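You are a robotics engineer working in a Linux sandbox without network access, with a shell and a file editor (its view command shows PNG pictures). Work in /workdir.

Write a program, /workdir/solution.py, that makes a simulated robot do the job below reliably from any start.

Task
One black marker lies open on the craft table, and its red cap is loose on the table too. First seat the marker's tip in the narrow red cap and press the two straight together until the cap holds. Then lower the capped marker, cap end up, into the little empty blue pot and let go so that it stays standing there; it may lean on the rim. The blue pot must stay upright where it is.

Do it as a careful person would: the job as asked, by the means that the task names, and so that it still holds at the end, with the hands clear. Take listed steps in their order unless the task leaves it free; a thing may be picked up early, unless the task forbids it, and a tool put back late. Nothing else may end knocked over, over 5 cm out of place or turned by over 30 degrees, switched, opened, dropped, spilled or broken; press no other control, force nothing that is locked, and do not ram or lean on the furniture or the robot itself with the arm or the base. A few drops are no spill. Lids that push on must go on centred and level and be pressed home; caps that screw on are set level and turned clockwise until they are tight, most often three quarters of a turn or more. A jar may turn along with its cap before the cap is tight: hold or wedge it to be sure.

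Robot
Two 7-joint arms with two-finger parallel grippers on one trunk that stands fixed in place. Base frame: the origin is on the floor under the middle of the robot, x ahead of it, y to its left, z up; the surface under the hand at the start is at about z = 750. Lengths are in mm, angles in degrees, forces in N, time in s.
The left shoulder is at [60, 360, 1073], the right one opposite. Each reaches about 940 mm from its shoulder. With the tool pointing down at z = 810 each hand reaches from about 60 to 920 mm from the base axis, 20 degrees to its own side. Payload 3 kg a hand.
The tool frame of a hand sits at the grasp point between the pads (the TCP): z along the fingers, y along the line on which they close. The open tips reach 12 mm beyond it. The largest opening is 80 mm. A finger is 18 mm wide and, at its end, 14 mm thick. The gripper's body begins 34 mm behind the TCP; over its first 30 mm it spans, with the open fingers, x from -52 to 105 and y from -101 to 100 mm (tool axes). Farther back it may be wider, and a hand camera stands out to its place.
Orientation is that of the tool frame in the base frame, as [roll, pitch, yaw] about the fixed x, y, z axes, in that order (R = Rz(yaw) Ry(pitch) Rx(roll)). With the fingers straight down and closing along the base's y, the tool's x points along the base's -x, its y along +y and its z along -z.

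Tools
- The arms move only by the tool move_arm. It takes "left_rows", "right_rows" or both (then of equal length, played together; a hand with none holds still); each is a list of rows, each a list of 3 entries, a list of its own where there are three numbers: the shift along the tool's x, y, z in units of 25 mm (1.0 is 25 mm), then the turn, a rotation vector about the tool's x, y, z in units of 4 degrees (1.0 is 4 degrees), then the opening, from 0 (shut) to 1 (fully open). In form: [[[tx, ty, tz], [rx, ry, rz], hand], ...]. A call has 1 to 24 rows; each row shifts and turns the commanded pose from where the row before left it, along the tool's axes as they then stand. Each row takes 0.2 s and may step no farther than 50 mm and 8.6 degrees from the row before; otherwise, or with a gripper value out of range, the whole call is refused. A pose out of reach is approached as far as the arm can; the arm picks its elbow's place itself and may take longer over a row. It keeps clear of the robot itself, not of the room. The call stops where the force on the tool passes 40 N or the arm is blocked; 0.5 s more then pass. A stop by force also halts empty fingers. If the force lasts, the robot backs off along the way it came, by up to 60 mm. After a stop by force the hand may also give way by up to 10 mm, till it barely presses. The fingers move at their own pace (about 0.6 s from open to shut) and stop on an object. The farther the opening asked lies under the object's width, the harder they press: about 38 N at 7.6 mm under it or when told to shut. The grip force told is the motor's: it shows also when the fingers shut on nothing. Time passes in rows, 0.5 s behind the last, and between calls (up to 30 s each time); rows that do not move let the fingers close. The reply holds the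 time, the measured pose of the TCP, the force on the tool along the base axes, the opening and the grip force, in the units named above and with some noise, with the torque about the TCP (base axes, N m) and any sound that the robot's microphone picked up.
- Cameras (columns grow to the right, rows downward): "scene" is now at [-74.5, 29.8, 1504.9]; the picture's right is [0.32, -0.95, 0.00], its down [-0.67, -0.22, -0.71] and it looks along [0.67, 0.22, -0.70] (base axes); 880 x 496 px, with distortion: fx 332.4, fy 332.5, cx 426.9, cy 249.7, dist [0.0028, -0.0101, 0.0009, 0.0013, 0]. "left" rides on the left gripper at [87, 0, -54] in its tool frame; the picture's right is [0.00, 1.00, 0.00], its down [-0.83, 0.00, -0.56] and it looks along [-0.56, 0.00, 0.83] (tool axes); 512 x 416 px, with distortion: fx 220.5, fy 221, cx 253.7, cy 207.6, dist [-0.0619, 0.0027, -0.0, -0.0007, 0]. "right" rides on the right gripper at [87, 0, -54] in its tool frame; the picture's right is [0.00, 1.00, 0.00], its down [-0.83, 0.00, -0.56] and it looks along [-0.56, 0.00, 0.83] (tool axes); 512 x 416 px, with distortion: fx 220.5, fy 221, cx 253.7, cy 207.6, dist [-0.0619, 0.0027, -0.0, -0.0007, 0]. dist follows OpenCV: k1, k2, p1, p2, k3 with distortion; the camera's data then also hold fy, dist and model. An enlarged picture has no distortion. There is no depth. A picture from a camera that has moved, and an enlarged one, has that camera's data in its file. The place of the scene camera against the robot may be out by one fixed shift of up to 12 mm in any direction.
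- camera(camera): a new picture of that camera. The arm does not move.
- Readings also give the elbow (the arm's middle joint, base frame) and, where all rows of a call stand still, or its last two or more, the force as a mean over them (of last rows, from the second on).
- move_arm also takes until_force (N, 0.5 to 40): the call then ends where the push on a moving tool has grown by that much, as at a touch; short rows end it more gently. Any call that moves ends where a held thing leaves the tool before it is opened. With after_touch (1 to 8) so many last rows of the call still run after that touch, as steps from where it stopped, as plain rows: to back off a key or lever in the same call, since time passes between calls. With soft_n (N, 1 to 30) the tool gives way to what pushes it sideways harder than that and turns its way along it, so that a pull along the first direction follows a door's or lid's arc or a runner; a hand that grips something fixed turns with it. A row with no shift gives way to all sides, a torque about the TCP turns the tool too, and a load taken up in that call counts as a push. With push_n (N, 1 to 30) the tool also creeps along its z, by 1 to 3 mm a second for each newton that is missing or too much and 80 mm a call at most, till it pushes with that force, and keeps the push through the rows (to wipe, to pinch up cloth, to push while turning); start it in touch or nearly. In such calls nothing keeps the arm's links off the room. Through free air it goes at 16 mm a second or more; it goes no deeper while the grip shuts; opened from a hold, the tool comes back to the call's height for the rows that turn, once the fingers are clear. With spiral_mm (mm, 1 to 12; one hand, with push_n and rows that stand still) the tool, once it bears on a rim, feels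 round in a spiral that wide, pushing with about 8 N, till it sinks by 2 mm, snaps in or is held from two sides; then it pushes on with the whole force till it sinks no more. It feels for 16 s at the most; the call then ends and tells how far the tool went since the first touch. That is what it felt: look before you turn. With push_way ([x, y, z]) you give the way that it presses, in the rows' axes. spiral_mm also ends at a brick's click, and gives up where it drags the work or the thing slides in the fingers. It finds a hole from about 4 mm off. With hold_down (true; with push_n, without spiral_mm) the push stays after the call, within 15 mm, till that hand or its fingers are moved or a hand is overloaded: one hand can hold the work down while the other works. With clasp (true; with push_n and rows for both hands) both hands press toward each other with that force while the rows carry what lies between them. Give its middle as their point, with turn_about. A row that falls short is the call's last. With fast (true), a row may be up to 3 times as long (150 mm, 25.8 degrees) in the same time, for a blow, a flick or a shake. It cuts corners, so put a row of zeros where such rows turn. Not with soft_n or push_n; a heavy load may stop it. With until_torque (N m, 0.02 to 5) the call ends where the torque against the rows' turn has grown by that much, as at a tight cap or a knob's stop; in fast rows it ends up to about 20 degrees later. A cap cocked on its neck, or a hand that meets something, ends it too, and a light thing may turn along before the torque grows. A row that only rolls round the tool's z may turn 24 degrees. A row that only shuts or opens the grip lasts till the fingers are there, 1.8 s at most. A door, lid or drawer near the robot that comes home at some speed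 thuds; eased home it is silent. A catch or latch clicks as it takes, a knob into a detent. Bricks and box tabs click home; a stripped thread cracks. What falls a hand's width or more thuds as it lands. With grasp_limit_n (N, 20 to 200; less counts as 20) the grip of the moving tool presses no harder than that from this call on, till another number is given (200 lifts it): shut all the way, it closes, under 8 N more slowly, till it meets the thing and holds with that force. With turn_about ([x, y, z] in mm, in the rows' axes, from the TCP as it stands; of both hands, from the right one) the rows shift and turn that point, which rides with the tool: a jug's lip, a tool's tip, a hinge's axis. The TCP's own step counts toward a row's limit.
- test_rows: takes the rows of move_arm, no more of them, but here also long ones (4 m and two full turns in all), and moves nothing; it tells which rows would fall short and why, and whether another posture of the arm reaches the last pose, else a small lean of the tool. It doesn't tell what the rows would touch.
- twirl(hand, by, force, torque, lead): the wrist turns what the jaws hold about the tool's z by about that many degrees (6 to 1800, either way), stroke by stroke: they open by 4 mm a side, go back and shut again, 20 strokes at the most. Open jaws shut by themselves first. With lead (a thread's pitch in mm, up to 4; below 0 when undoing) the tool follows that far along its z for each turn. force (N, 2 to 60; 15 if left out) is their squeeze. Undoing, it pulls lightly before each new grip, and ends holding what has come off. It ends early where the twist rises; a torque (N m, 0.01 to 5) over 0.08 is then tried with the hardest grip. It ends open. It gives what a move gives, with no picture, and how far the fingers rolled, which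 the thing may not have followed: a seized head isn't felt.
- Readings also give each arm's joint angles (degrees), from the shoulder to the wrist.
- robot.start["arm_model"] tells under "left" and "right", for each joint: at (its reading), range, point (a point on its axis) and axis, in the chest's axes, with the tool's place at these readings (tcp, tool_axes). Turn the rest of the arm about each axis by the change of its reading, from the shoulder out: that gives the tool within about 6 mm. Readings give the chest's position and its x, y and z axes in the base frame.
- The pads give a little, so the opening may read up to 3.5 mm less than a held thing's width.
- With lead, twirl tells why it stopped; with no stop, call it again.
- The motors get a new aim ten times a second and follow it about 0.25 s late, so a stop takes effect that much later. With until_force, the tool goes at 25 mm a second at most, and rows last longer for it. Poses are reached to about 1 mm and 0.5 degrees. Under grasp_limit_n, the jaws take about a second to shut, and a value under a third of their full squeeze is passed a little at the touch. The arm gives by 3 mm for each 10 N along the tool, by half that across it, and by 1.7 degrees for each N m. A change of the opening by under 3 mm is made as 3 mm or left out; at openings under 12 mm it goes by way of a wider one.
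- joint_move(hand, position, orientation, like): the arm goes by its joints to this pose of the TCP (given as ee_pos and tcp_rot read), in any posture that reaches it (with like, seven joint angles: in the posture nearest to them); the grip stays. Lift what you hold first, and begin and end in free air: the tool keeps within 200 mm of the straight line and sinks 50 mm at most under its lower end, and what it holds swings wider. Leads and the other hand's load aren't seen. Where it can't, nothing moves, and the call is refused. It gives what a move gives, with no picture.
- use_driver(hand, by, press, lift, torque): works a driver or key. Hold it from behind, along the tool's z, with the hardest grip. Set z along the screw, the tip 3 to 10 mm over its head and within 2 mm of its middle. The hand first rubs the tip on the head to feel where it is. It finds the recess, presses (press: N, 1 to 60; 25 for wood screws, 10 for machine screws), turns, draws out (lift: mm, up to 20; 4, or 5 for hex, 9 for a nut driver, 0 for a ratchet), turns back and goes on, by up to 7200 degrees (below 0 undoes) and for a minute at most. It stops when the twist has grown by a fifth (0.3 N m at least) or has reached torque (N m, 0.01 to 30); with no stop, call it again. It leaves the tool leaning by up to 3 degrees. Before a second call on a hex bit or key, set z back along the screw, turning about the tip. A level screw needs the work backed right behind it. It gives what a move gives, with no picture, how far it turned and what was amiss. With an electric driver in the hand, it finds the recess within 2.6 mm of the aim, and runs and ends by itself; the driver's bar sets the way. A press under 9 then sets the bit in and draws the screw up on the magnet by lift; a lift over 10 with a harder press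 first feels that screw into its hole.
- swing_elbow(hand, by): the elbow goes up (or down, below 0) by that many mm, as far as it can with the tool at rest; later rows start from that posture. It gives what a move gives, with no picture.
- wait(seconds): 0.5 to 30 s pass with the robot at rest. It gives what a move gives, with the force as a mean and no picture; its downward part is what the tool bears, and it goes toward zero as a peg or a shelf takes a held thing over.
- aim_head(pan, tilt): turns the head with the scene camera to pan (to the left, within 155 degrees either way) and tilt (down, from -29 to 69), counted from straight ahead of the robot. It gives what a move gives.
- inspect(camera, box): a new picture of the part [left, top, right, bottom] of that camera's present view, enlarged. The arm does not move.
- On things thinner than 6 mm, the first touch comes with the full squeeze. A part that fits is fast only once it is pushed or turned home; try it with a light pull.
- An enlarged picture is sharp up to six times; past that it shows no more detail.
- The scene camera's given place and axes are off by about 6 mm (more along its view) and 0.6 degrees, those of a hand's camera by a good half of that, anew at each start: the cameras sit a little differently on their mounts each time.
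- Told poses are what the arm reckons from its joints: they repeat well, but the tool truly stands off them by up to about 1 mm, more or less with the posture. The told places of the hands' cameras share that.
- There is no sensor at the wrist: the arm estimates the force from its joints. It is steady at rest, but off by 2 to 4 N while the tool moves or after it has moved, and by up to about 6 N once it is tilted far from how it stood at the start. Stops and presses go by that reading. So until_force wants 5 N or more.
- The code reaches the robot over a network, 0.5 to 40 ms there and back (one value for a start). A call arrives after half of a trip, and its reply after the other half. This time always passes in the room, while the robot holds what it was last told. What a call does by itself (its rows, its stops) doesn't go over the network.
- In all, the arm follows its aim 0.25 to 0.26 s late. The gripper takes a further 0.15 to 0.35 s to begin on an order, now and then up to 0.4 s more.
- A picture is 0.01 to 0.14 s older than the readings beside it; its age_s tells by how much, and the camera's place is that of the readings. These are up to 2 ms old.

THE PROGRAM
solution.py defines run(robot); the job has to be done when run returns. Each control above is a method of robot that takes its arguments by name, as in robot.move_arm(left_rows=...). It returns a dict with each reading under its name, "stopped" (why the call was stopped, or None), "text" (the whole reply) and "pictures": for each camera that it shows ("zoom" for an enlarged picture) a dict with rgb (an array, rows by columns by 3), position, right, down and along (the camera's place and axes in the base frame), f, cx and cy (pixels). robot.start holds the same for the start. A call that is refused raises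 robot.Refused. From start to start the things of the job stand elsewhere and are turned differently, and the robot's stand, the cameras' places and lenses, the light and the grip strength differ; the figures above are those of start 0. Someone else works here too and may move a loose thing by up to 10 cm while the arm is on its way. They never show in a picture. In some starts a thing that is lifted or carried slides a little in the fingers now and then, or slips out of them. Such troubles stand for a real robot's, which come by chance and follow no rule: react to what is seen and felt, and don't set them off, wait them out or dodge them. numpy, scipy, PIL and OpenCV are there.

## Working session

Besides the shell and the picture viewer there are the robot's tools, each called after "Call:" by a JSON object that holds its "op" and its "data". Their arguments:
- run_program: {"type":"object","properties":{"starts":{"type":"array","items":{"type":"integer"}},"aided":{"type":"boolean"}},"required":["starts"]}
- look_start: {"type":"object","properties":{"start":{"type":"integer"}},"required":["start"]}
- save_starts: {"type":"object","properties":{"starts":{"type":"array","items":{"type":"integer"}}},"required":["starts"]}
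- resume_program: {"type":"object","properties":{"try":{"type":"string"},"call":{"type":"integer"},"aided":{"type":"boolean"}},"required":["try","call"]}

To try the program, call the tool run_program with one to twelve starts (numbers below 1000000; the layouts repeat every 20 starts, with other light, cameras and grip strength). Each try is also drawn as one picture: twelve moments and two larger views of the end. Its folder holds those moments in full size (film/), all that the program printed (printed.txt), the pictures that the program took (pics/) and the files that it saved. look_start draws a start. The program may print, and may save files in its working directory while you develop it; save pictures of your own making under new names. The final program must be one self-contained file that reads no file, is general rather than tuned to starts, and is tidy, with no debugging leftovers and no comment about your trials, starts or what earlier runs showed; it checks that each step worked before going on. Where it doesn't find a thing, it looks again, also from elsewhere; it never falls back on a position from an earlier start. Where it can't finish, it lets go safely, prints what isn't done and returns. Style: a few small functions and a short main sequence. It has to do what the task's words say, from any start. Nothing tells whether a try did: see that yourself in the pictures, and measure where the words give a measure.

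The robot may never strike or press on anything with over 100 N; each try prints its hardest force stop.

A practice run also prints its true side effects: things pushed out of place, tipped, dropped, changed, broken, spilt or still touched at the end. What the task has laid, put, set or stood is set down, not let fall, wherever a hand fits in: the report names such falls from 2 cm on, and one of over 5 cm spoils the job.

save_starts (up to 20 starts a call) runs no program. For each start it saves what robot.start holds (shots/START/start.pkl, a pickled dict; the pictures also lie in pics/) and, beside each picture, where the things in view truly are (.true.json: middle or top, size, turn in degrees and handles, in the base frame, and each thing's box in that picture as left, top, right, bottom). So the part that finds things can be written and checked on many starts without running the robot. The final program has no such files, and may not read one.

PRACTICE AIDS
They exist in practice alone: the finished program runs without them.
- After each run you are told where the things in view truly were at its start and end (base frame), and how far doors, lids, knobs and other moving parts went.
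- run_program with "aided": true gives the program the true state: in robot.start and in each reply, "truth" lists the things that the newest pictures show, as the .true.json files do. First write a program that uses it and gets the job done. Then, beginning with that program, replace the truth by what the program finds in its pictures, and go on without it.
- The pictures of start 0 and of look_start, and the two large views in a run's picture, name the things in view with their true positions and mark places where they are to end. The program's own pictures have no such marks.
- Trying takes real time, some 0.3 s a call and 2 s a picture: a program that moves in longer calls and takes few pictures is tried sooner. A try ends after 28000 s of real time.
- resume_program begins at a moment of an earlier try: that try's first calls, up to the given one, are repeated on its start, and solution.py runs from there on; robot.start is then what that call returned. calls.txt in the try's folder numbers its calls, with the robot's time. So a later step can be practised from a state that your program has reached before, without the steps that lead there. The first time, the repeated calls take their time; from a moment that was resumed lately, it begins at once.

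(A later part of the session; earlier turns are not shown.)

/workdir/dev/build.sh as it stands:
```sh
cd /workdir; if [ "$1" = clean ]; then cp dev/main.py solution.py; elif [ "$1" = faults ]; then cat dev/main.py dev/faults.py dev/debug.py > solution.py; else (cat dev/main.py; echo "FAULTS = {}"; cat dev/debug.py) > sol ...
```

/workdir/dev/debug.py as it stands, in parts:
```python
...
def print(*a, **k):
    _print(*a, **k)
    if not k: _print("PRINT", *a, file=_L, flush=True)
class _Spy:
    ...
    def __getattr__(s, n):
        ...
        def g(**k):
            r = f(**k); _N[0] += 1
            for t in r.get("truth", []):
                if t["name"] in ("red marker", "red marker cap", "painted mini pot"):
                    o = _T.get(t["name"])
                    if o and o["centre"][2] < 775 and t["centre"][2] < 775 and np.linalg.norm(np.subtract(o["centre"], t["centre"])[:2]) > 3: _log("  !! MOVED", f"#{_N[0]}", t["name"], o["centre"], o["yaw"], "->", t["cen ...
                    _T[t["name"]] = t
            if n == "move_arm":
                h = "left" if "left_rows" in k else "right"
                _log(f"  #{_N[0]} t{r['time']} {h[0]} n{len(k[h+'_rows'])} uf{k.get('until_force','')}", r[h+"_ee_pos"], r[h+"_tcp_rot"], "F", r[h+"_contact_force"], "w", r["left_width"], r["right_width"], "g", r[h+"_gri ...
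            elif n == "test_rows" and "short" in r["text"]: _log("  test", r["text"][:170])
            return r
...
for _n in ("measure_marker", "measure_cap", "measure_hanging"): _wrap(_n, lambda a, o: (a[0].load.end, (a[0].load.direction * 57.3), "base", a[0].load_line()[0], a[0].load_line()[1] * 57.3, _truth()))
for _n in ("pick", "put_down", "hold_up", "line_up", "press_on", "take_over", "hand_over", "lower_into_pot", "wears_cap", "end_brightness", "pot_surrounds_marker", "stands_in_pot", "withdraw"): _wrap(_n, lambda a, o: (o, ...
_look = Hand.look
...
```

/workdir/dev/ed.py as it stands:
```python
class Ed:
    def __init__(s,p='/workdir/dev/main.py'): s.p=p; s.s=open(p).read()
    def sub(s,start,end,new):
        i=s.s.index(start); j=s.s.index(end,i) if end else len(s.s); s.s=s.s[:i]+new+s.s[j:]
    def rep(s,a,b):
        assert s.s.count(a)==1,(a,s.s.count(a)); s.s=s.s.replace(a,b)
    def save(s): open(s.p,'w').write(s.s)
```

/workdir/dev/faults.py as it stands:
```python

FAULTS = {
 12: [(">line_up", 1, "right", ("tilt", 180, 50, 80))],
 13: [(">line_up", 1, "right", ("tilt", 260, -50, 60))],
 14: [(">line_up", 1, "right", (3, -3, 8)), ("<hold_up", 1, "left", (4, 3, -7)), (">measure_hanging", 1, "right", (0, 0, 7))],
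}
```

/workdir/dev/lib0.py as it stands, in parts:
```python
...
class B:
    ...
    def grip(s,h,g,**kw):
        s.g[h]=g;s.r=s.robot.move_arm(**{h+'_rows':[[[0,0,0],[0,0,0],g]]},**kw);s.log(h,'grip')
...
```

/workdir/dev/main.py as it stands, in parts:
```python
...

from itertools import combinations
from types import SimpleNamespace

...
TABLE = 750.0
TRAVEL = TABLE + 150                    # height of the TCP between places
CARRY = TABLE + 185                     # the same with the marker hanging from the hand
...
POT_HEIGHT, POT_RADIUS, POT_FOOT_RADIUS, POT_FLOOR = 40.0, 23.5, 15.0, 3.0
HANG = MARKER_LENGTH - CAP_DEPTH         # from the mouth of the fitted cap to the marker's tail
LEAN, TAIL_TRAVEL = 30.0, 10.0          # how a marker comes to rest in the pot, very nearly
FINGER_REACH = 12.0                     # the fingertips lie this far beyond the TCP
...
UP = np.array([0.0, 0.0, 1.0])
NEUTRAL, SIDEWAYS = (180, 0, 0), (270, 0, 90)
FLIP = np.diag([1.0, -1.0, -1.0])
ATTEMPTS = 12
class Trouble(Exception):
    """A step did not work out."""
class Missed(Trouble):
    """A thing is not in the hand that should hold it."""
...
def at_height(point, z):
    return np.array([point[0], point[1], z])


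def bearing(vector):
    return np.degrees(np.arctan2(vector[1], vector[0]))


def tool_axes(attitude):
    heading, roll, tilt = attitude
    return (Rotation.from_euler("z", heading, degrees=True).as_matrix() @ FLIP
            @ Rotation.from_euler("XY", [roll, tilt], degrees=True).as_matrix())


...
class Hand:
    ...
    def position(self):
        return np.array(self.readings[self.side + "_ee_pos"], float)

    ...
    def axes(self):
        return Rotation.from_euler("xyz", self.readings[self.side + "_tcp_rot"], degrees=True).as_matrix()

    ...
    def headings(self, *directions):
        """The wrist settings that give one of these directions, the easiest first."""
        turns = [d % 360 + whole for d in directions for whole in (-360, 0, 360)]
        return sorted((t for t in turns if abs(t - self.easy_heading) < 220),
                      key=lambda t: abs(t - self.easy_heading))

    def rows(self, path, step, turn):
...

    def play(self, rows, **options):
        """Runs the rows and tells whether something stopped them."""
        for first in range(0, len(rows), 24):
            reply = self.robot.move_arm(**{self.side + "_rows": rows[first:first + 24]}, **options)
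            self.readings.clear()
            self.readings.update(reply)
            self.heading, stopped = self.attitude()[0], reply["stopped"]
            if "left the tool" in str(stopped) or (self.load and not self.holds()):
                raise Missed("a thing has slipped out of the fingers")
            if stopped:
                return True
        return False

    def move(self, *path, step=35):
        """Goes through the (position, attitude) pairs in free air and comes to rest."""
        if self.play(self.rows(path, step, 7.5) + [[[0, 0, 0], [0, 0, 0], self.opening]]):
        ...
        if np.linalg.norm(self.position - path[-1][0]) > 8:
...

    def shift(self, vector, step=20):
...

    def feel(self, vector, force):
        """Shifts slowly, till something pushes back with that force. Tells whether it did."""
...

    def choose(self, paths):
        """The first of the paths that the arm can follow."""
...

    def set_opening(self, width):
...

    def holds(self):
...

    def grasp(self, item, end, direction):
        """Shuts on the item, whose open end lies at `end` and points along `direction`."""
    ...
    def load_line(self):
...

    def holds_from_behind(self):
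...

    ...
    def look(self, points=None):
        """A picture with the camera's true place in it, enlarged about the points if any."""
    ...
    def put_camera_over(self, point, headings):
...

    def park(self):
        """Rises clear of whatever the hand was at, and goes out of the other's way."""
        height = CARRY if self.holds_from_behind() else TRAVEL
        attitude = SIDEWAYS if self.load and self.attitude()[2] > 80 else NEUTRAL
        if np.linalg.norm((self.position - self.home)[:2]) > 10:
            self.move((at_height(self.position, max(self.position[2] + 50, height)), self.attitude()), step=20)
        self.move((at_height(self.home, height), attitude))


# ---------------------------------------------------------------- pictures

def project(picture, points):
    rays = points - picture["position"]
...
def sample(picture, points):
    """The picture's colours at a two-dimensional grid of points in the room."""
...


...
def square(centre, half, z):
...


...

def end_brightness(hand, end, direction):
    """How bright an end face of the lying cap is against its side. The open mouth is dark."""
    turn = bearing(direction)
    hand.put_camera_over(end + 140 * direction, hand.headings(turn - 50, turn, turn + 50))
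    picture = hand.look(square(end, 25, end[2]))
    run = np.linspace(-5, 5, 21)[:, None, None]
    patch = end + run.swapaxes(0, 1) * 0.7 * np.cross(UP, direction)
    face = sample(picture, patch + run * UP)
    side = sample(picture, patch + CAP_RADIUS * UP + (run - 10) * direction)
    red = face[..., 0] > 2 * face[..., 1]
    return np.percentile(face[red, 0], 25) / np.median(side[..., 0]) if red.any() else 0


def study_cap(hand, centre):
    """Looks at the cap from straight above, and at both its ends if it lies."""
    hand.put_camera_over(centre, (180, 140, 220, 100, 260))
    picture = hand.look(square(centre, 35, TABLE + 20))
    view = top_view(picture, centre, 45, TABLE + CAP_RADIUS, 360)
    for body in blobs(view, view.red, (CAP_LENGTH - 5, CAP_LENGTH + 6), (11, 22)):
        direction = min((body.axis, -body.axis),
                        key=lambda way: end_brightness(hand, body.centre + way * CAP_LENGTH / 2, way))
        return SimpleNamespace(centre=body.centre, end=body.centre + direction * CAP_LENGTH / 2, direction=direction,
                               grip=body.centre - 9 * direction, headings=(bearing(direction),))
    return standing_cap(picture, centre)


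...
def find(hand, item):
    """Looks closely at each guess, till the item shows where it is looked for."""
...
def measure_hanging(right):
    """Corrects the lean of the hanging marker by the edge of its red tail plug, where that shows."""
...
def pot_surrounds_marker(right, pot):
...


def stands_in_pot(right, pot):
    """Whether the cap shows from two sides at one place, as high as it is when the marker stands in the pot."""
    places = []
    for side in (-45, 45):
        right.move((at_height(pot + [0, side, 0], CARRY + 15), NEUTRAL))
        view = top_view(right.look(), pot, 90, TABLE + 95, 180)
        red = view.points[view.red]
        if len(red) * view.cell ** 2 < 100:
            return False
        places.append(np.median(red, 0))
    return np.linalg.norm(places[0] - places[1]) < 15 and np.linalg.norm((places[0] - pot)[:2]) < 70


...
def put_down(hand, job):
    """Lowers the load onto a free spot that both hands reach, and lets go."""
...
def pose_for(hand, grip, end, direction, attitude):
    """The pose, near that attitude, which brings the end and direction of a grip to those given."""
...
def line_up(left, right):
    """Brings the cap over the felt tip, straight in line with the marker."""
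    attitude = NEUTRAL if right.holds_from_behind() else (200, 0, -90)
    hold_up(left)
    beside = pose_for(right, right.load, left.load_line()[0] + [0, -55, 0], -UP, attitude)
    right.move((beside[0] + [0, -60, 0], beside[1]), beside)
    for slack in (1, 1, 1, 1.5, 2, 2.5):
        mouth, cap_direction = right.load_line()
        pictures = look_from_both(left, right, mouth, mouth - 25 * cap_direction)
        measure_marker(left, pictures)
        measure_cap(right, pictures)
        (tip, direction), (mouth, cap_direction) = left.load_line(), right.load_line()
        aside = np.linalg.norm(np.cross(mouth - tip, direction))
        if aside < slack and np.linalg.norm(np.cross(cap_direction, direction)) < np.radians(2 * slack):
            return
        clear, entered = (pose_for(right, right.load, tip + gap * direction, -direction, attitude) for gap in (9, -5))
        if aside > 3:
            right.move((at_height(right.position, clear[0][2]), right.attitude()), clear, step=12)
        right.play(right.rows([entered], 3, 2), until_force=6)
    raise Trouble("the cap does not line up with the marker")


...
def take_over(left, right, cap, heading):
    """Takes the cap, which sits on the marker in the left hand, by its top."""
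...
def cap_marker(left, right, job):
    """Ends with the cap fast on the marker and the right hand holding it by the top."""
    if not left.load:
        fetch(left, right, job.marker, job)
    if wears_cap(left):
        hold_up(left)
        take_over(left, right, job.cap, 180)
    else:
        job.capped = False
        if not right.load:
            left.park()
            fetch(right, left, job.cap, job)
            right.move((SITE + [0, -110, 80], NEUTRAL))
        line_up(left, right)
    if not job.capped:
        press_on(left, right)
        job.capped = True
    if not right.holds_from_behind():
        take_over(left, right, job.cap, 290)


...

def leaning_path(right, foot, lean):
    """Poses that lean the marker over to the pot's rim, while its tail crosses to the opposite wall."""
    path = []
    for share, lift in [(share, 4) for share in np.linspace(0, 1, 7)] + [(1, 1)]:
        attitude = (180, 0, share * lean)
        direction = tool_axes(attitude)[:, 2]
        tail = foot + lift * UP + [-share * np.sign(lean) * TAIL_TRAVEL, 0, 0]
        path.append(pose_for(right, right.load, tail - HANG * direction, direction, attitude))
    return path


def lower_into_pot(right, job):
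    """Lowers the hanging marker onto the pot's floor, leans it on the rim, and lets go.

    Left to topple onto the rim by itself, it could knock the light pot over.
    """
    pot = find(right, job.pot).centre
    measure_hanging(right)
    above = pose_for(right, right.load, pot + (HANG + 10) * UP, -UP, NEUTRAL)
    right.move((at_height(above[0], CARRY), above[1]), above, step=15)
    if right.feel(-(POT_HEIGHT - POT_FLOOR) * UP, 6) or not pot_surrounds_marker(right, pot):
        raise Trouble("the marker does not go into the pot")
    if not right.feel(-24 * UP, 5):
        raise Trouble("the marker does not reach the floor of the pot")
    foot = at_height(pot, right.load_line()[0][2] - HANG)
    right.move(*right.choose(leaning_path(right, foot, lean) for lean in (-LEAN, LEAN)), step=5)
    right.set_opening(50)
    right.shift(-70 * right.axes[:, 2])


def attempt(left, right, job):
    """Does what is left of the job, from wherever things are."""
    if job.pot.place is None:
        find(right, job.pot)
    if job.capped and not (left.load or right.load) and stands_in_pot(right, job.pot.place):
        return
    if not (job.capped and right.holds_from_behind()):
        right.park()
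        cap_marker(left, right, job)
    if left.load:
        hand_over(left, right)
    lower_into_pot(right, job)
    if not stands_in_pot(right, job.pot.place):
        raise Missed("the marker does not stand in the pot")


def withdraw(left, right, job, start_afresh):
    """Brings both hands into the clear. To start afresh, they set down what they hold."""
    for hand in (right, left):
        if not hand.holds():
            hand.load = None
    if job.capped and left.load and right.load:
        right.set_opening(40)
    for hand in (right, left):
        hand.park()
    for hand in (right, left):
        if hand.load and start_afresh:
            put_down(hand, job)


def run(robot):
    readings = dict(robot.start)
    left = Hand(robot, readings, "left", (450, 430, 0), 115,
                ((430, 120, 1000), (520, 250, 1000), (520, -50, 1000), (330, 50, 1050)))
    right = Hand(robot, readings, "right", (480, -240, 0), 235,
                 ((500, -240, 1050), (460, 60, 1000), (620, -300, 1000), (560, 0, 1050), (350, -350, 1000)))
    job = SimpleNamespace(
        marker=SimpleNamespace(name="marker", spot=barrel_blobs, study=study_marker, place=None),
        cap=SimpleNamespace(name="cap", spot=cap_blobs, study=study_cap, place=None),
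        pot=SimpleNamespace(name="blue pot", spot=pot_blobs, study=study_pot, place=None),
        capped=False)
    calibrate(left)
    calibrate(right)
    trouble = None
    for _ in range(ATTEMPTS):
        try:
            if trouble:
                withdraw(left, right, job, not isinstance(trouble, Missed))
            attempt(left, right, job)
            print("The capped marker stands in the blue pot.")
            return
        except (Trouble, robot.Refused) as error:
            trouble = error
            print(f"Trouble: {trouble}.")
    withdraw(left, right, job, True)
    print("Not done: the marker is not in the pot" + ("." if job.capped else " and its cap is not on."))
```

```bash
cd /workdir/dev; cat ed.py; cat > /tmp/e.py <<'E'
import sys; sys.path.insert(0,'/workdir/dev')
from ed import Ed
e=Ed()
e.rep("from itertools import combinations\n","from contextlib import suppress\nfrom itertools import combinations\n")
e.rep("NEUTRAL, SIDEWAYS = (180, 0, 0), (270, 0, 90)\n",
"""NEUTRAL, ACROSS = (180, 0, 0), (270, 0, 0)      # fingers down
SIDEWAYS, INVERTED = (270, 0, 90), (325, 0, -90)  # fingers level, with the camera above or below
""")
e.rep('''            reply = self.robot.move_arm(**{self.side + "_rows": rows[first:first + 24]}, **options)
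            self.readings.clear()
            self.readings.update(reply)
            self.heading, stopped = self.attitude()[0], reply["stopped"]
            if "left the tool" in str(stopped) or (self.load and not self.holds()):
                raise Missed("a thing has slipped out of the fingers")
            if stopped:
                return True
        return False
''','''            self.note(self.robot.move_arm(**{self.side + "_rows": rows[first:first + 24]}, **options))
            if self.readings["stopped"]:
                return True
        return False
''')
e.rep('''    def play(self, rows, **options):''','''    def note(self, reply):
        self.readings.clear()
        self.readings.update(reply)
        self.heading = self.attitude()[0]
        if "left the tool" in str(reply["stopped"]) or (self.load and not self.holds()):
            raise Missed("a thing has slipped out of the fingers")

    def play(self, rows, **options):''')
e.sub('''    def park(self):''','''

# ---------------------------------------------------------------- pictures''','''    def unwind(self):
        """Goes home by the joints, into the posture that the arm started in."""
        reply = self.robot.joint_move(hand=self.side, position=at_height(self.home, TABLE + 250).tolist(),
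                                      orientation=[180, 0, 180], like=self.robot.start[self.side + "_joint angles"])
        self.heading = NEUTRAL[0]
        self.note(reply)

    def park(self):
        """Rises clear of whatever the hand was at, and goes out of the other's way."""
        height = CARRY if self.holds_from_behind() else TRAVEL
        attitude = SIDEWAYS if self.load and self.attitude()[2] > 80 else NEUTRAL
        try:
            if np.linalg.norm((self.position - self.home)[:2]) > 10:
                self.move((at_height(self.position, max(self.position[2] + 50, height)), self.attitude()), step=20)
            self.move((at_height(self.home, height), attitude))
        except OutOfReach:
            self.unwind()
''')
e.sub('def end_brightness(','def study_cap(','''def hollowness(hand, end, direction):
    """How much darker an end of the lying cap is in the middle than at its rim, as the open mouth is."""
    turn = bearing(direction)
    hand.put_camera_over(end + 140 * direction, hand.headings(turn - 50, turn, turn + 50))
    face = end + np.arange(-11, 11, 0.25)[:, None, None] * UP + np.arange(-3, 4)[:, None] * np.cross(UP, direction)
    red, green, _ = np.moveaxis(sample(hand.look(square(end, 25, end[2])), face), -1, 0)
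    rim = np.minimum(np.maximum.accumulate(red - green), np.maximum.accumulate((red - green)[::-1])[::-1])
    return np.median(((rim - red) / (abs(rim) + 20)).max(0))


''')
e.rep('''        direction = min((body.axis, -body.axis),
                        key=lambda way: end_brightness(''','''        direction = max((body.axis, -body.axis),
                        key=lambda way: hollowness(''')
e.rep("else (200, 0, -90)","else INVERTED")
e.rep("take_over(left, right, job.cap, 290)","take_over(left, right, job.cap, INVERTED[0] - 90)")
e.sub('def leaning_path(','def attempt(','''def enter_pot(right, job):
    """Lowers the hanging marker till its tail stands on the pot's floor, and tells where that is."""
    for _ in range(3):
        pot = find(right, job.pot).centre
        measure_hanging(right)
        above = pose_for(right, right.load, pot + (HANG + 10) * UP, -UP, ACROSS)
        right.move((at_height(above[0], CARRY), above[1]), above, step=15)
        if not right.feel((POT_FLOOR - POT_HEIGHT) * UP, 6) and pot_surrounds_marker(right, pot):
            if not right.feel(-24 * UP, 5):
                raise Trouble("the marker does not reach the floor of the pot")
            return at_height(pot, right.load_line()[0][2] - HANG)
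        right.shift((CARRY - right.position[2]) * UP)
    raise Trouble("the marker does not go into the pot")


def leaning_path(right, foot, lean):
    """Poses that lean the marker over to the pot's rim, while its tail crosses to the opposite wall."""
    path = []
    for share, lift in [(share, 4) for share in np.linspace(0, 1, 7)] + [(1, 1)]:
        attitude = (ACROSS[0], 0, share * lean)
        direction = tool_axes(attitude)[:, 2]
        tail = foot + lift * UP + share * np.sign(lean) * TAIL_TRAVEL * tool_axes(ACROSS)[:, 0]
        path.append(pose_for(right, right.load, tail - HANG * direction, direction, attitude))
    return path


def stand_in_pot(right, job):
    """Leans the marker on the rim and lets go. Left to topple by itself, it could knock the light pot over."""
    foot = enter_pot(right, job)
    right.move(*right.choose(leaning_path(right, foot, lean) for lean in (LEAN, -LEAN)), step=5)
    right.set_opening(50)
    right.shift(-35 * right.axes[:, 2])
    right.shift(50 * UP)


''')
e.rep("    lower_into_pot(right, job)\n","    stand_in_pot(right, job)\n")
e.rep("def stands_in_pot(","def shows_in_pot(")
e.s=e.s.replace("stands_in_pot(","shows_in_pot(") if hasattr(e,'s') else None
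e.rep('''    for hand in (right, left):
        if hand.load and start_afresh:
            put_down(hand, job)
''','''    for hand in (right, left) if start_afresh else ():
        if hand.load:
            put_down(hand, job)
        hand.unwind()
''')
e.rep('''    withdraw(left, right, job, True)
    print("Not''','''    with suppress(Trouble, robot.Refused):
        withdraw(left, right, job, True)
    print("Not''')
e.save()
E
python3 /tmp/e.py; grep -n "stands_in_pot\|shows_in_pot" main.py; sed -i 's/"lower_into_pot"/"enter_pot", "stand_in_pot"/; s/"end_brightness"/"hollowness"/; s/"stands_in_pot"/"shows_in_pot"/' debug.py; sed -i 's/if n == "move_arm":/if n == "joint_move": _log(f"  #{_N[0]} PRINT joint_move", k["hand"], r[k["hand"]+"_ee_pos"], np.round(r[k["hand"]+"_joint angles"]), r["stopped"])\n            if n == "move_arm":/' debug.py; sh build.sh faults; sed -n '/def park/,/^def project/p' main.py
```

```text
class Ed:
    def __init__(s,p='/workdir/dev/main.py'): s.p=p; s.s=open(p).read()
    def sub(s,start,end,new):
        i=s.s.index(start); j=s.s.index(end,i) if end else len(s.s); s.s=s.s[:i]+new+s.s[j:]
    def rep(s,a,b):
        assert s.s.count(a)==1,(a,s.s.count(a)); s.s=s.s.replace(a,b)
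    def save(s): open(s.p,'w').write(s.s)
565:def shows_in_pot(right, pot):
767:    if job.capped and not (left.load or right.load) and shows_in_pot(right, job.pot.place):
775:    if not shows_in_pot(right, job.pot.place):
    def park(self):
        """Rises clear of whatever the hand was at, and goes out of the other's way."""
        height = CARRY if self.holds_from_behind() else TRAVEL
        attitude = SIDEWAYS if self.load and self.attitude()[2] > 80 else NEUTRAL
        try:
            if np.linalg.norm((self.position - self.home)[:2]) > 10:
                self.move((at_height(self.position, max(self.position[2] + 50, height)), self.attitude()), step=20)
            self.move((at_height(self.home, height), attitude))
        except OutOfReach:
            self.unwind()


# ---------------------------------------------------------------- pictures

def project(picture, points):
```

Call:
{"op": "run_program", "data": {"starts": [12,13,19,4], "aided": true}}

```text
start 12: the program ran to its end; ended at 196 s after 133 calls; force stops 0; side effects: none; picture: runs/018_start12/film.png
truly, at the start (base frame, mm): red marker middle [420.0, 57.0, 756.0], turned 180.0 degrees; painted mini pot middle [607.0, -198.0, 770.0], turned -4.0 degrees; red marker cap middle [418.0, 150.0, 770.0], turned 180.0 degrees; lemon yellow marker cap middle [680.0, 243.0, 838.0], turned -175.0 degrees; grey marker cap middle [693.0, 214.0, 845.0], turned -116.0 degrees; white marker cap middle [688.0, 269.0, 839.0], turned 165.0 degrees; royal blue marker cap middle [716.0, 236.0, 858.0], turned 3.0 degrees; bunny tail middle [654.0, 173.0, 799.0], turned 180.0 degrees; statice sprig middle [641.0, 149.0, 793.0], turned 180.0 degrees; small cotton boll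 middle [637.0, 159.0, 788.0], turned 180.0 degrees; cotton boll middle [648.0, 187.0, 791.0], turned 180.0 degrees; mint marker cap middle [706.0, 198.0, 842.0], turned -126.0 degrees; lilac marker cap middle [720.0, 224.0, 858.0], turned 160.0 degrees; straw flower middle [670.0, 154.0, 799.0], turned 180.0 degrees; ivory marker cap middle [728.0, 246.0, 857.0], turned 30.0 degrees; pale pink marker cap middle [712.0, 286.0, 840.0], turned 7.0 degrees
truly, at the end (base frame, mm): red marker middle [608.0, -178.0, 802.0], turned 30.0 degrees; painted mini pot middle [607.0, -200.0, 770.0], turned -5.0 degrees; red marker cap middle [609.0, -152.0, 842.0], turned -4.0 degrees; clay-filled pot middle [679.0, 417.0, 770.0], turned 30.0 degrees; white marker cap middle [688.0, 269.0, 839.0], turned 165.0 degrees; lemon yellow marker cap middle [680.0, 243.0, 838.0], turned -175.0 degrees; pale pink marker cap middle [712.0, 286.0, 840.0], turned 7.0 degrees; petrol marker cap middle [733.0, 295.0, 839.0], turned 38.0 degrees; glitter tube middle [730.0, 347.0, 758.0], turned -167.0 degrees; steel dish middle [729.0, 348.0, 756.0], turned 180.0 degrees; cotton boll middle [648.0, 187.0, 791.0], turned 180.0 degrees; grey marker cap middle [693.0, 214.0, 845.0], turned -116.0 degrees; petrol marker middle [717.0, 272.0, 802.0], turned 38.0 degrees; clay-filled pot middle [753.0, 432.0, 770.0], turned -40.0 degrees; pale pink marker middle [706.0, 259.0, 802.0], turned 7.0 degrees; royal blue marker cap middle [716.0, 236.0, 858.0], turned 3.0 degrees
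Trouble: a thing has slipped out of the fingers.
The capped marker stands in the blue pot.

start 13: the program ran to its end; ended at 206 s after 137 calls; force stops 0; side effects: none; picture: runs/018_start13/film.png
truly, at the start (base frame, mm): red marker middle [470.0, 57.0, 756.0], turned 180.0 degrees; painted mini pot middle [701.0, -167.0, 770.0], turned -35.0 degrees; lemon yellow marker cap middle [730.0, 243.0, 838.0], turned -175.0 degrees; white marker cap middle [738.0, 269.0, 839.0], turned 165.0 degrees; grey marker cap middle [743.0, 214.0, 845.0], turned -116.0 degrees; royal blue marker cap middle [766.0, 236.0, 858.0], turned 3.0 degrees; lilac marker cap middle [770.0, 224.0, 858.0], turned 160.0 degrees; pale pink marker cap middle [762.0, 286.0, 840.0], turned 7.0 degrees; ivory marker cap middle [778.0, 246.0, 857.0], turned 30.0 degrees; mint marker cap middle [756.0, 198.0, 842.0], turned -126.0 degrees; bunny tail middle [704.0, 173.0, 799.0], turned 180.0 degrees; petrol marker cap middle [783.0, 295.0, 839.0], turned 38.0 degrees; cotton boll middle [698.0, 187.0, 791.0], turned 180.0 degrees; violet marker cap middle [791.0, 227.0, 849.0], turned -38.0 degrees; salmon marker cap middle [791.0, 211.0, 848.0], turned -87.0 degrees; statice sprig middle [691.0, 149.0, 793.0], turned 180.0 degrees
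truly, at the end (base frame, mm): red marker middle [702.0, -147.0, 802.0], turned 27.0 degrees; painted mini pot middle [701.0, -168.0, 770.0], turned -34.0 degrees; red marker cap middle [701.0, -120.0, 841.0], turned 156.0 degrees; clay-filled pot middle [729.0, 417.0, 770.0], turned 30.0 degrees; seed head middle [706.0, 146.0, 794.0], turned 180.0 degrees; statice sprig middle [691.0, 149.0, 793.0], turned 180.0 degrees; straw flower middle [720.0, 154.0, 799.0], turned 180.0 degrees; label sheet middle [862.0, 63.0, 758.0], turned 179.0 degrees; flat-back gem middle [689.0, 133.0, 752.0], turned 180.0 degrees; small cotton boll middle [687.0, 159.0, 788.0], turned 180.0 degrees; berry sprig middle [727.0, 165.0, 795.0], turned 180.0 degrees; bunny tail middle [704.0, 173.0, 799.0], turned 180.0 degrees; clay-filled pot middle [750.0, 492.0, 770.0], turned 180.0 degrees; white marker cap middle [738.0, 269.0, 839.0], turned 165.0 degrees; dried flower pot middle [712.0, 162.0, 770.0], turned 180.0 degrees; lemon yellow marker cap middle [730.0, 243.0, 838.0], turned -175.0 degrees
Trouble: a thing has slipped out of the fingers.
The capped marker stands in the blue pot.

start 19: the program ran to its end; ended at 122 s after 87 calls; force stops 1, the hardest at 40 N; side effects: none; picture: runs/018_start19/film.png
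truly, at the start (base frame, mm): red marker middle [420.0, 7.0, 756.0], turned 180.0 degrees; painted mini pot middle [407.0, -377.0, 770.0], turned 38.0 degrees; royal blue marker cap middle [716.0, 186.0, 858.0], turned 3.0 degrees; lilac marker cap middle [720.0, 174.0, 858.0], turned 160.0 degrees; grey marker cap middle [693.0, 164.0, 845.0], turned -116.0 degrees; ivory marker cap middle [728.0, 196.0, 857.0], turned 30.0 degrees; lemon yellow marker cap middle [680.0, 193.0, 838.0], turned -175.0 degrees; mint marker cap middle [706.0, 148.0, 842.0], turned -126.0 degrees; white marker cap middle [687.0, 219.0, 839.0], turned 165.0 degrees; violet marker cap middle [741.0, 177.0, 849.0], turned -38.0 degrees; salmon marker cap middle [741.0, 161.0, 848.0], turned -87.0 degrees; pale pink marker cap middle [712.0, 236.0, 840.0], turned 7.0 degrees; grass green marker cap middle [765.0, 214.0, 857.0], turned 144.0 degrees; lime marker cap middle [763.0, 181.0, 850.0], turned -23.0 degrees; golden yellow marker cap middle [758.0, 146.0, 847.0], turned -67.0 degrees; magenta marker cap middle [773.0, 148.0, 849.0], turned -77.0 degrees
truly, at the end (base frame, mm): red marker middle [407.0, -357.0, 802.0], turned 94.0 degrees; painted mini pot middle [407.0, -378.0, 770.0], turned 37.0 degrees; red marker cap middle [406.0, -333.0, 843.0], turned -91.0 degrees; clay-filled pot middle [679.0, 367.0, 770.0], turned 30.0 degrees; clay-filled pot middle [700.0, 442.0, 770.0], turned 180.0 degrees; sponge middle [575.0, 690.0, 766.0]; white marker cap middle [687.0, 219.0, 839.0], turned 165.0 degrees; pale pink marker cap middle [712.0, 236.0, 840.0], turned 7.0 degrees; foam brush middle [707.0, 528.0, 763.0], turned -164.0 degrees; clay-filled pot middle [753.0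, 382.0, 770.0], turned -40.0 degrees; foam brush middle [727.0, 503.0, 765.0], turned -179.0 degrees; lemon yellow marker cap middle [680.0, 193.0, 838.0], turned -175.0 degrees; glitter tube middle [730.0, 297.0, 758.0], turned -167.0 degrees; foam brush middle [729.0, 515.0, 756.0], turned 161.0 degrees; steel dish middle [729.0, 298.0, 756.0], turned 180.0 degrees; petrol marker cap middle [733.0, 245.0, 839.0], turned 38.0 degrees
The capped marker stands in the blue pot.

start 4: the program ran to its end; ended at 131 s after 91 calls; force stops 0; side effects: none; picture: runs/018_start4/film.png
truly, at the start (base frame, mm): red marker middle [520.0, 57.0, 756.0], turned 180.0 degrees; painted mini pot middle [739.0, -186.0, 770.0], turned 147.0 degrees; red marker cap middle [518.0, 150.0, 770.0], turned 180.0 degrees; statice sprig middle [741.0, 149.0, 793.0], turned 180.0 degrees; small cotton boll middle [737.0, 159.0, 788.0], turned 180.0 degrees; bunny tail middle [754.0, 173.0, 799.0], turned 180.0 degrees; lemon yellow marker cap middle [780.0, 243.0, 838.0], turned -175.0 degrees; cotton boll middle [748.0, 187.0, 791.0], turned 180.0 degrees; grey marker cap middle [793.0, 214.0, 845.0], turned -116.0 degrees; seed head middle [756.0, 146.0, 794.0], turned 180.0 degrees; white marker cap middle [788.0, 269.0, 839.0], turned 165.0 degrees; straw flower middle [770.0, 154.0, 799.0], turned 180.0 degrees; mint marker cap middle [806.0, 198.0, 842.0], turned -126.0 degrees; royal blue marker cap middle [816.0, 236.0, 858.0], turned 3.0 degrees; paper blossom middle [775.0, 191.0, 793.0], turned 180.0 degrees; berry sprig middle [777.0, 165.0, 795.0], turned 180.0 degrees
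truly, at the end (base frame, mm): red marker middle [741.0, -167.0, 802.0], turned 82.0 degrees; painted mini pot middle [740.0, -189.0, 770.0], turned 146.0 degrees; red marker cap middle [740.0, -143.0, 843.0], turned -92.0 degrees; seed head middle [756.0, 146.0, 794.0], turned 180.0 degrees; statice sprig middle [741.0, 149.0, 793.0], turned 180.0 degrees; straw flower middle [770.0, 154.0, 799.0], turned 180.0 degrees; label sheet middle [912.0, 63.0, 758.0], turned 179.0 degrees; flat-back gem middle [739.0, 133.0, 752.0], turned 180.0 degrees; small cotton boll middle [737.0, 159.0, 788.0], turned 180.0 degrees; berry sprig middle [777.0, 165.0, 795.0], turned 180.0 degrees; bunny tail middle [754.0, 173.0, 799.0], turned 180.0 degrees; dried flower pot middle [762.0, 162.0, 770.0], turned 180.0 degrees; clay-filled pot middle [779.0, 417.0, 770.0], turned 30.0 degrees; mint marker cap middle [806.0, 198.0, 842.0], turned -126.0 degrees; cotton boll middle [748.0, 187.0, 791.0], turned 180.0 degrees; golden yellow marker cap middle [858.0, 196.0, 847.0], turned -67.0 degrees
The capped marker stands in the blue pot.
```

```bash
cd /workdir
grep -n "stopped in" runs/018_start19/log.txt | cut -c1-330; grep -A22 "> enter_pot" runs/018_start19/log.txt | cut -c1-200 | tail -14;  grep -A8 "< enter_pot" runs/018_start4/log.txt | cut -c1-200
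```

```text
40:  #33 t42.2 l n7 uf5 [420.5, -22.8, 762.5] [180.0, 0.2, 89.0] F [-0.1, -0.7, 0.6] w 33.8 80.0 g 0.0 q [ 27  32  17 129 -24  21 -27]  stopped in row 4 (left hand): the force on the tool passed its limit at 40 
94:  #65 t85.3 r n17 uf7 [488.0, 4.7, 938.5] [-179.6, -1.0, 179.7] F [-0.6, 1.3, 0.5] w 11.6 14.2 g 23.6 q [  8  15  33 123 -11  46  48]  stopped in row 16 (right hand): the force on the tool changed by as much as
118:  #78 t110.4 r n13 uf5 [407.1, -378.9, 868.9] [-179.9, 1.0, -90.1] F [-0.6, 0.8, 1.2] w 45.4 14.2 g 23.1 q [  8  -9 -12 166  -2  23 -92]  stopped in row 10 (right hand): the force on the tool changed by as much as
  #76 t107.9 r n19 uf6 [407.2, -379.1, 880.2] [-179.9, 1.0, -90.1] F [-1.3, 0.9, 0.2] w 45.4 14.2 g 22.9 q [  7 -11 -12 166  -3  25 -92]  
> pot_surrounds_marker
  pic #77 [23] right
< pot_surrounds_marker (np.True_, 'marker[407, -378, 822]y94t1 pot[407, -377, 770]y38t0 cap[407, -381, 869]y-91t1')
  #78 t110.4 r n13 uf5 [407.1, -378.9, 868.9] [-179.9, 1.0, -90.1] F [-0.6, 0.8, 1.2] w 45.4 14.2 g 23.1 q [  8  -9 -12 166  -2  23 -92]  stopped in row 10 (right hand): the force on the tool changed 
< enter_pot (array([ 407.8, -378.2,  752.2]), 'marker[407, -378, 810]y94t1 pot[407, -377, 770]y38t0 cap[407, -381, 857]y-91t1')
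  #80 t114.0 r n15 uf [406.9, -331.7, 855.0] [-179.8, -29.0, -90.0] F [1.0, 0.9, -0.8] w 45.4 14.2 g 23.0 q [  3  -2  10 158 -47  40 -36]  
  #81 t115.1 r n1 uf [406.9, -331.7, 855.0] [-179.9, -29.0, -90.0] F [1.1, 0.4, -1.4] w 45.4 50.2 g 0.0 q [  3  -2  10 158 -47  40 -36]  
  #82 t116.2 r n3 uf [406.9, -314.2, 885.0] [-179.8, -28.9, -90.0] F [1.1, 0.5, -0.3] w 45.4 50.2 g 0.0 q [  6  -7  11 158 -39  44 -41]  
  #83 t117.5 r n4 uf [407.2, -314.5, 935.7] [-179.8, -28.9, -90.0] F [1.4, 0.4, -0.9] w 45.4 50.2 g 0.0 q [  8 -15  11 158 -32  52 -49]  
< stand_in_pot (None, 'marker[407, -357, 802]y94t33 pot[407, -378, 770]y37t0 cap[406, -333, 843]y-91t33')
> shows_in_pot
  #84 t120.9 r n14 uf [407.4, -423.1, 949.5] [180.0, 0.2, 179.8] F [-0.2, 1.2, 0.2] w 45.4 50.2 g 0.1 q [ -8 -23  -3 163  -2  40  -9]  
  pic #85 [24] right
< enter_pot (array([ 741.5, -186.6,  750.5]), 'marker[743, -188, 810]y85t1 pot[739, -186, 770]y147t0 cap[743, -190, 857]y-90t1')
  !! MOVED #84 painted mini pot [739.0, -186.0, 770.0] 147.0 -> [740.0, -189.0, 770.0] 146.0
  #84 t122.8 r n15 uf [741.5, -136.1, 852.1] [-179.4, -31.6, -90.2] F [-0.4, -1.0, 0.8] w 45.4 13.8 g 36.3 q [ 17  55  13  67 -40  78 -48]  
  #85 t123.9 r n1 uf [741.5, -136.1, 852.1] [-179.4, -31.6, -90.2] F [-0.4, -1.0, 0.9] w 45.4 49.9 g 0.1 q [ 17  55  13  67 -40  78 -48]  
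  #86 t125.1 r n3 uf [740.8, -118.0, 882.3] [-179.5, -31.6, -90.1] F [-0.3, -2.4, 1.3] w 45.4 49.9 g 0.0 q [ 18  55  14  64 -39  82 -49]  
  #87 t126.4 r n4 uf [740.9, -117.9, 932.2] [-179.5, -31.6, -90.2] F [0.1, -0.5, 1.1] w 45.4 49.9 g 0.0 q [ 19  51  14  63 -38  86 -52]  
< stand_in_pot (None, 'marker[741, -167, 802]y82t33 pot[740, -189, 770]y146t0 cap[740, -143, 843]y-92t33')
> shows_in_pot
  #88 t129.7 r n14 uf [742.1, -231.6, 950.0] [179.9, 0.0, 180.0] F [-0.2, 1.1, -0.3] w 45.4 49.9 g 0.0 q [ 3 33 10 90 -6 57 14]  
```

View /workdir/runs/018_start19/film.png

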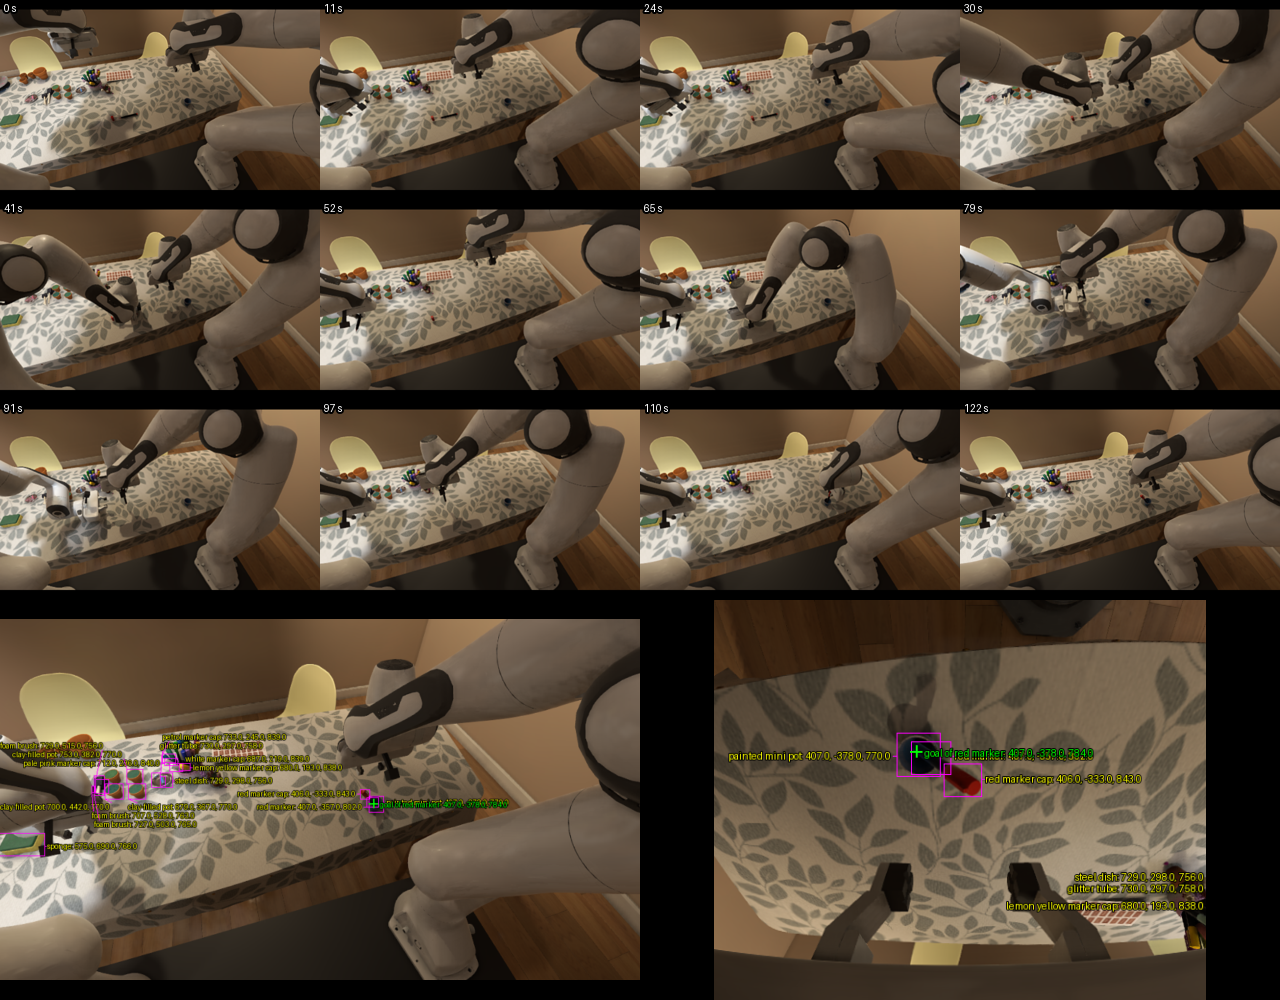

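```bash
cd /workdir; python3 - <<'E'
import re,glob,numpy as np
for h in 'lr':
    z=[];z2=[];big=0
    for f in glob.glob('runs/01[0-8]*/log.txt'):
        L=open(f).read().split('\n')
        for i,l in enumerate(L):
            m=re.match(r'\s+#\d+ t\S+ %s n7 uf5 \[([^]]*)\].*stopped'%h,l)
            if m:
                v=eval(m.group(1))
                if v[2]<775:
                    z.append(v[2]); big+='limit' in l
                    z2.append(eval(re.search(r'\[([^]]*)\]',L[i+2]).group(1))[2])
    print(h,len(z),big,np.percentile(z,[0,10,50,90,100]),np.percentile(z2,[0,10,50,90,100]))
E
grep -h "passed its limit" runs/01[0-8]*/log.txt | cut -c1-120
```

```text
l 43 1 [761.8  762.12 762.4  762.68 762.9 ] [762.3  762.62 763.2  763.6  764.1 ]
r 24 0 [762.3 762.3 762.6 763.3 763.4] [756.   762.73 763.55 764.3  764.3 ]
  #299 t493.3 l n24 uf5 [489.7, 210.9, 762.8] [179.8, -0.3, 115.1] F [-0.7, 0.6, 0.5] w 11.5 33.8 g 29.0 q [-92 -50 122 
  #517 t842.6 l n24 uf5 [489.4, 210.1, 762.2] [-180.0, 0.0, 115.2] F [-0.5, 1.1, -0.6] w 11.0 34.6 g 42.9 q [-91 -52 120
  #33 t42.2 l n7 uf5 [420.5, -22.8, 762.5] [180.0, 0.2, 89.0] F [-0.1, -0.7, 0.6] w 33.8 80.0 g 0.0 q [ 27  32  17 129 -
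```

```bash
cd /workdir/dev; cat > /tmp/e.py <<'E'
import sys; sys.path.insert(0,'/workdir/dev')
from ed import Ed
e=Ed()
e.sub('''    lies = seen.grip[2] < TABLE + FINGER_REACH''','''    hand.grasp(item, seen.end''','''    goal = at_height(seen.grip, max(seen.grip[2], TABLE + FINGER_REACH + 2))
    if hand.feel(goal - hand.position, 7):
        raise Missed("something is in the way of the fingers")
''')
e.rep('''attitude), (spot, attitude))
    hand.feel((TABLE - hand.position[2]) * UP, 5)''','''attitude), (at_height(spot, TABLE + 65), attitude))
    hand.feel(-58 * UP, 5)''')
e.save()
E
python3 /tmp/e.py; sh build.sh dbg; sed -n '/^def pick/,/^def fetch/p' main.py
```

```text
def pick(hand, item):
    """Finds the item and takes it from above, with the fingertips just off the table if it lies."""
    seen = find(hand, item)
    path = hand.choose([(at_height(seen.grip, z), (heading, 0, 0)) for z in (TRAVEL, TABLE + 60, TABLE + 15)]
                       for heading in hand.headings(*seen.headings))
    hand.set_opening(34)
    hand.move(*path[:2])
    hand.move(path[1])
    goal = at_height(seen.grip, max(seen.grip[2], TABLE + FINGER_REACH + 2))
    if hand.feel(goal - hand.position, 7):
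        raise Missed("something is in the way of the fingers")
    hand.grasp(item, seen.end, seen.direction)
    hand.shift((TABLE + 100 - hand.position[2]) * UP)
    item.place = None


def put_down(hand, job):
    """Lowers the load onto a free spot that both hands reach, and lets go."""
    item = hand.load.item
    taken = [other.place for other in (job.marker, job.cap, job.pot) if other.place is not None]
    spot = max((SITE + [0, y, 0] for y in (0, -110, 110, 200)),
               key=lambda spot: min([150, *(np.linalg.norm((spot - place)[:2]) for place in taken)]))
    hangs = job.capped and hand.holds_from_behind()
    attitude = (90, 0, 65) if hangs else (hand.easy_heading, 0, 0)
    hand.move((at_height(spot, CARRY if hangs else TRAVEL), attitude), (at_height(spot, TABLE + 65), attitude))
    hand.feel(-58 * UP, 5)
    hand.set_opening(34)
    item.place = spot
    hand.park()


def fetch(hand, helper, item, job):
```

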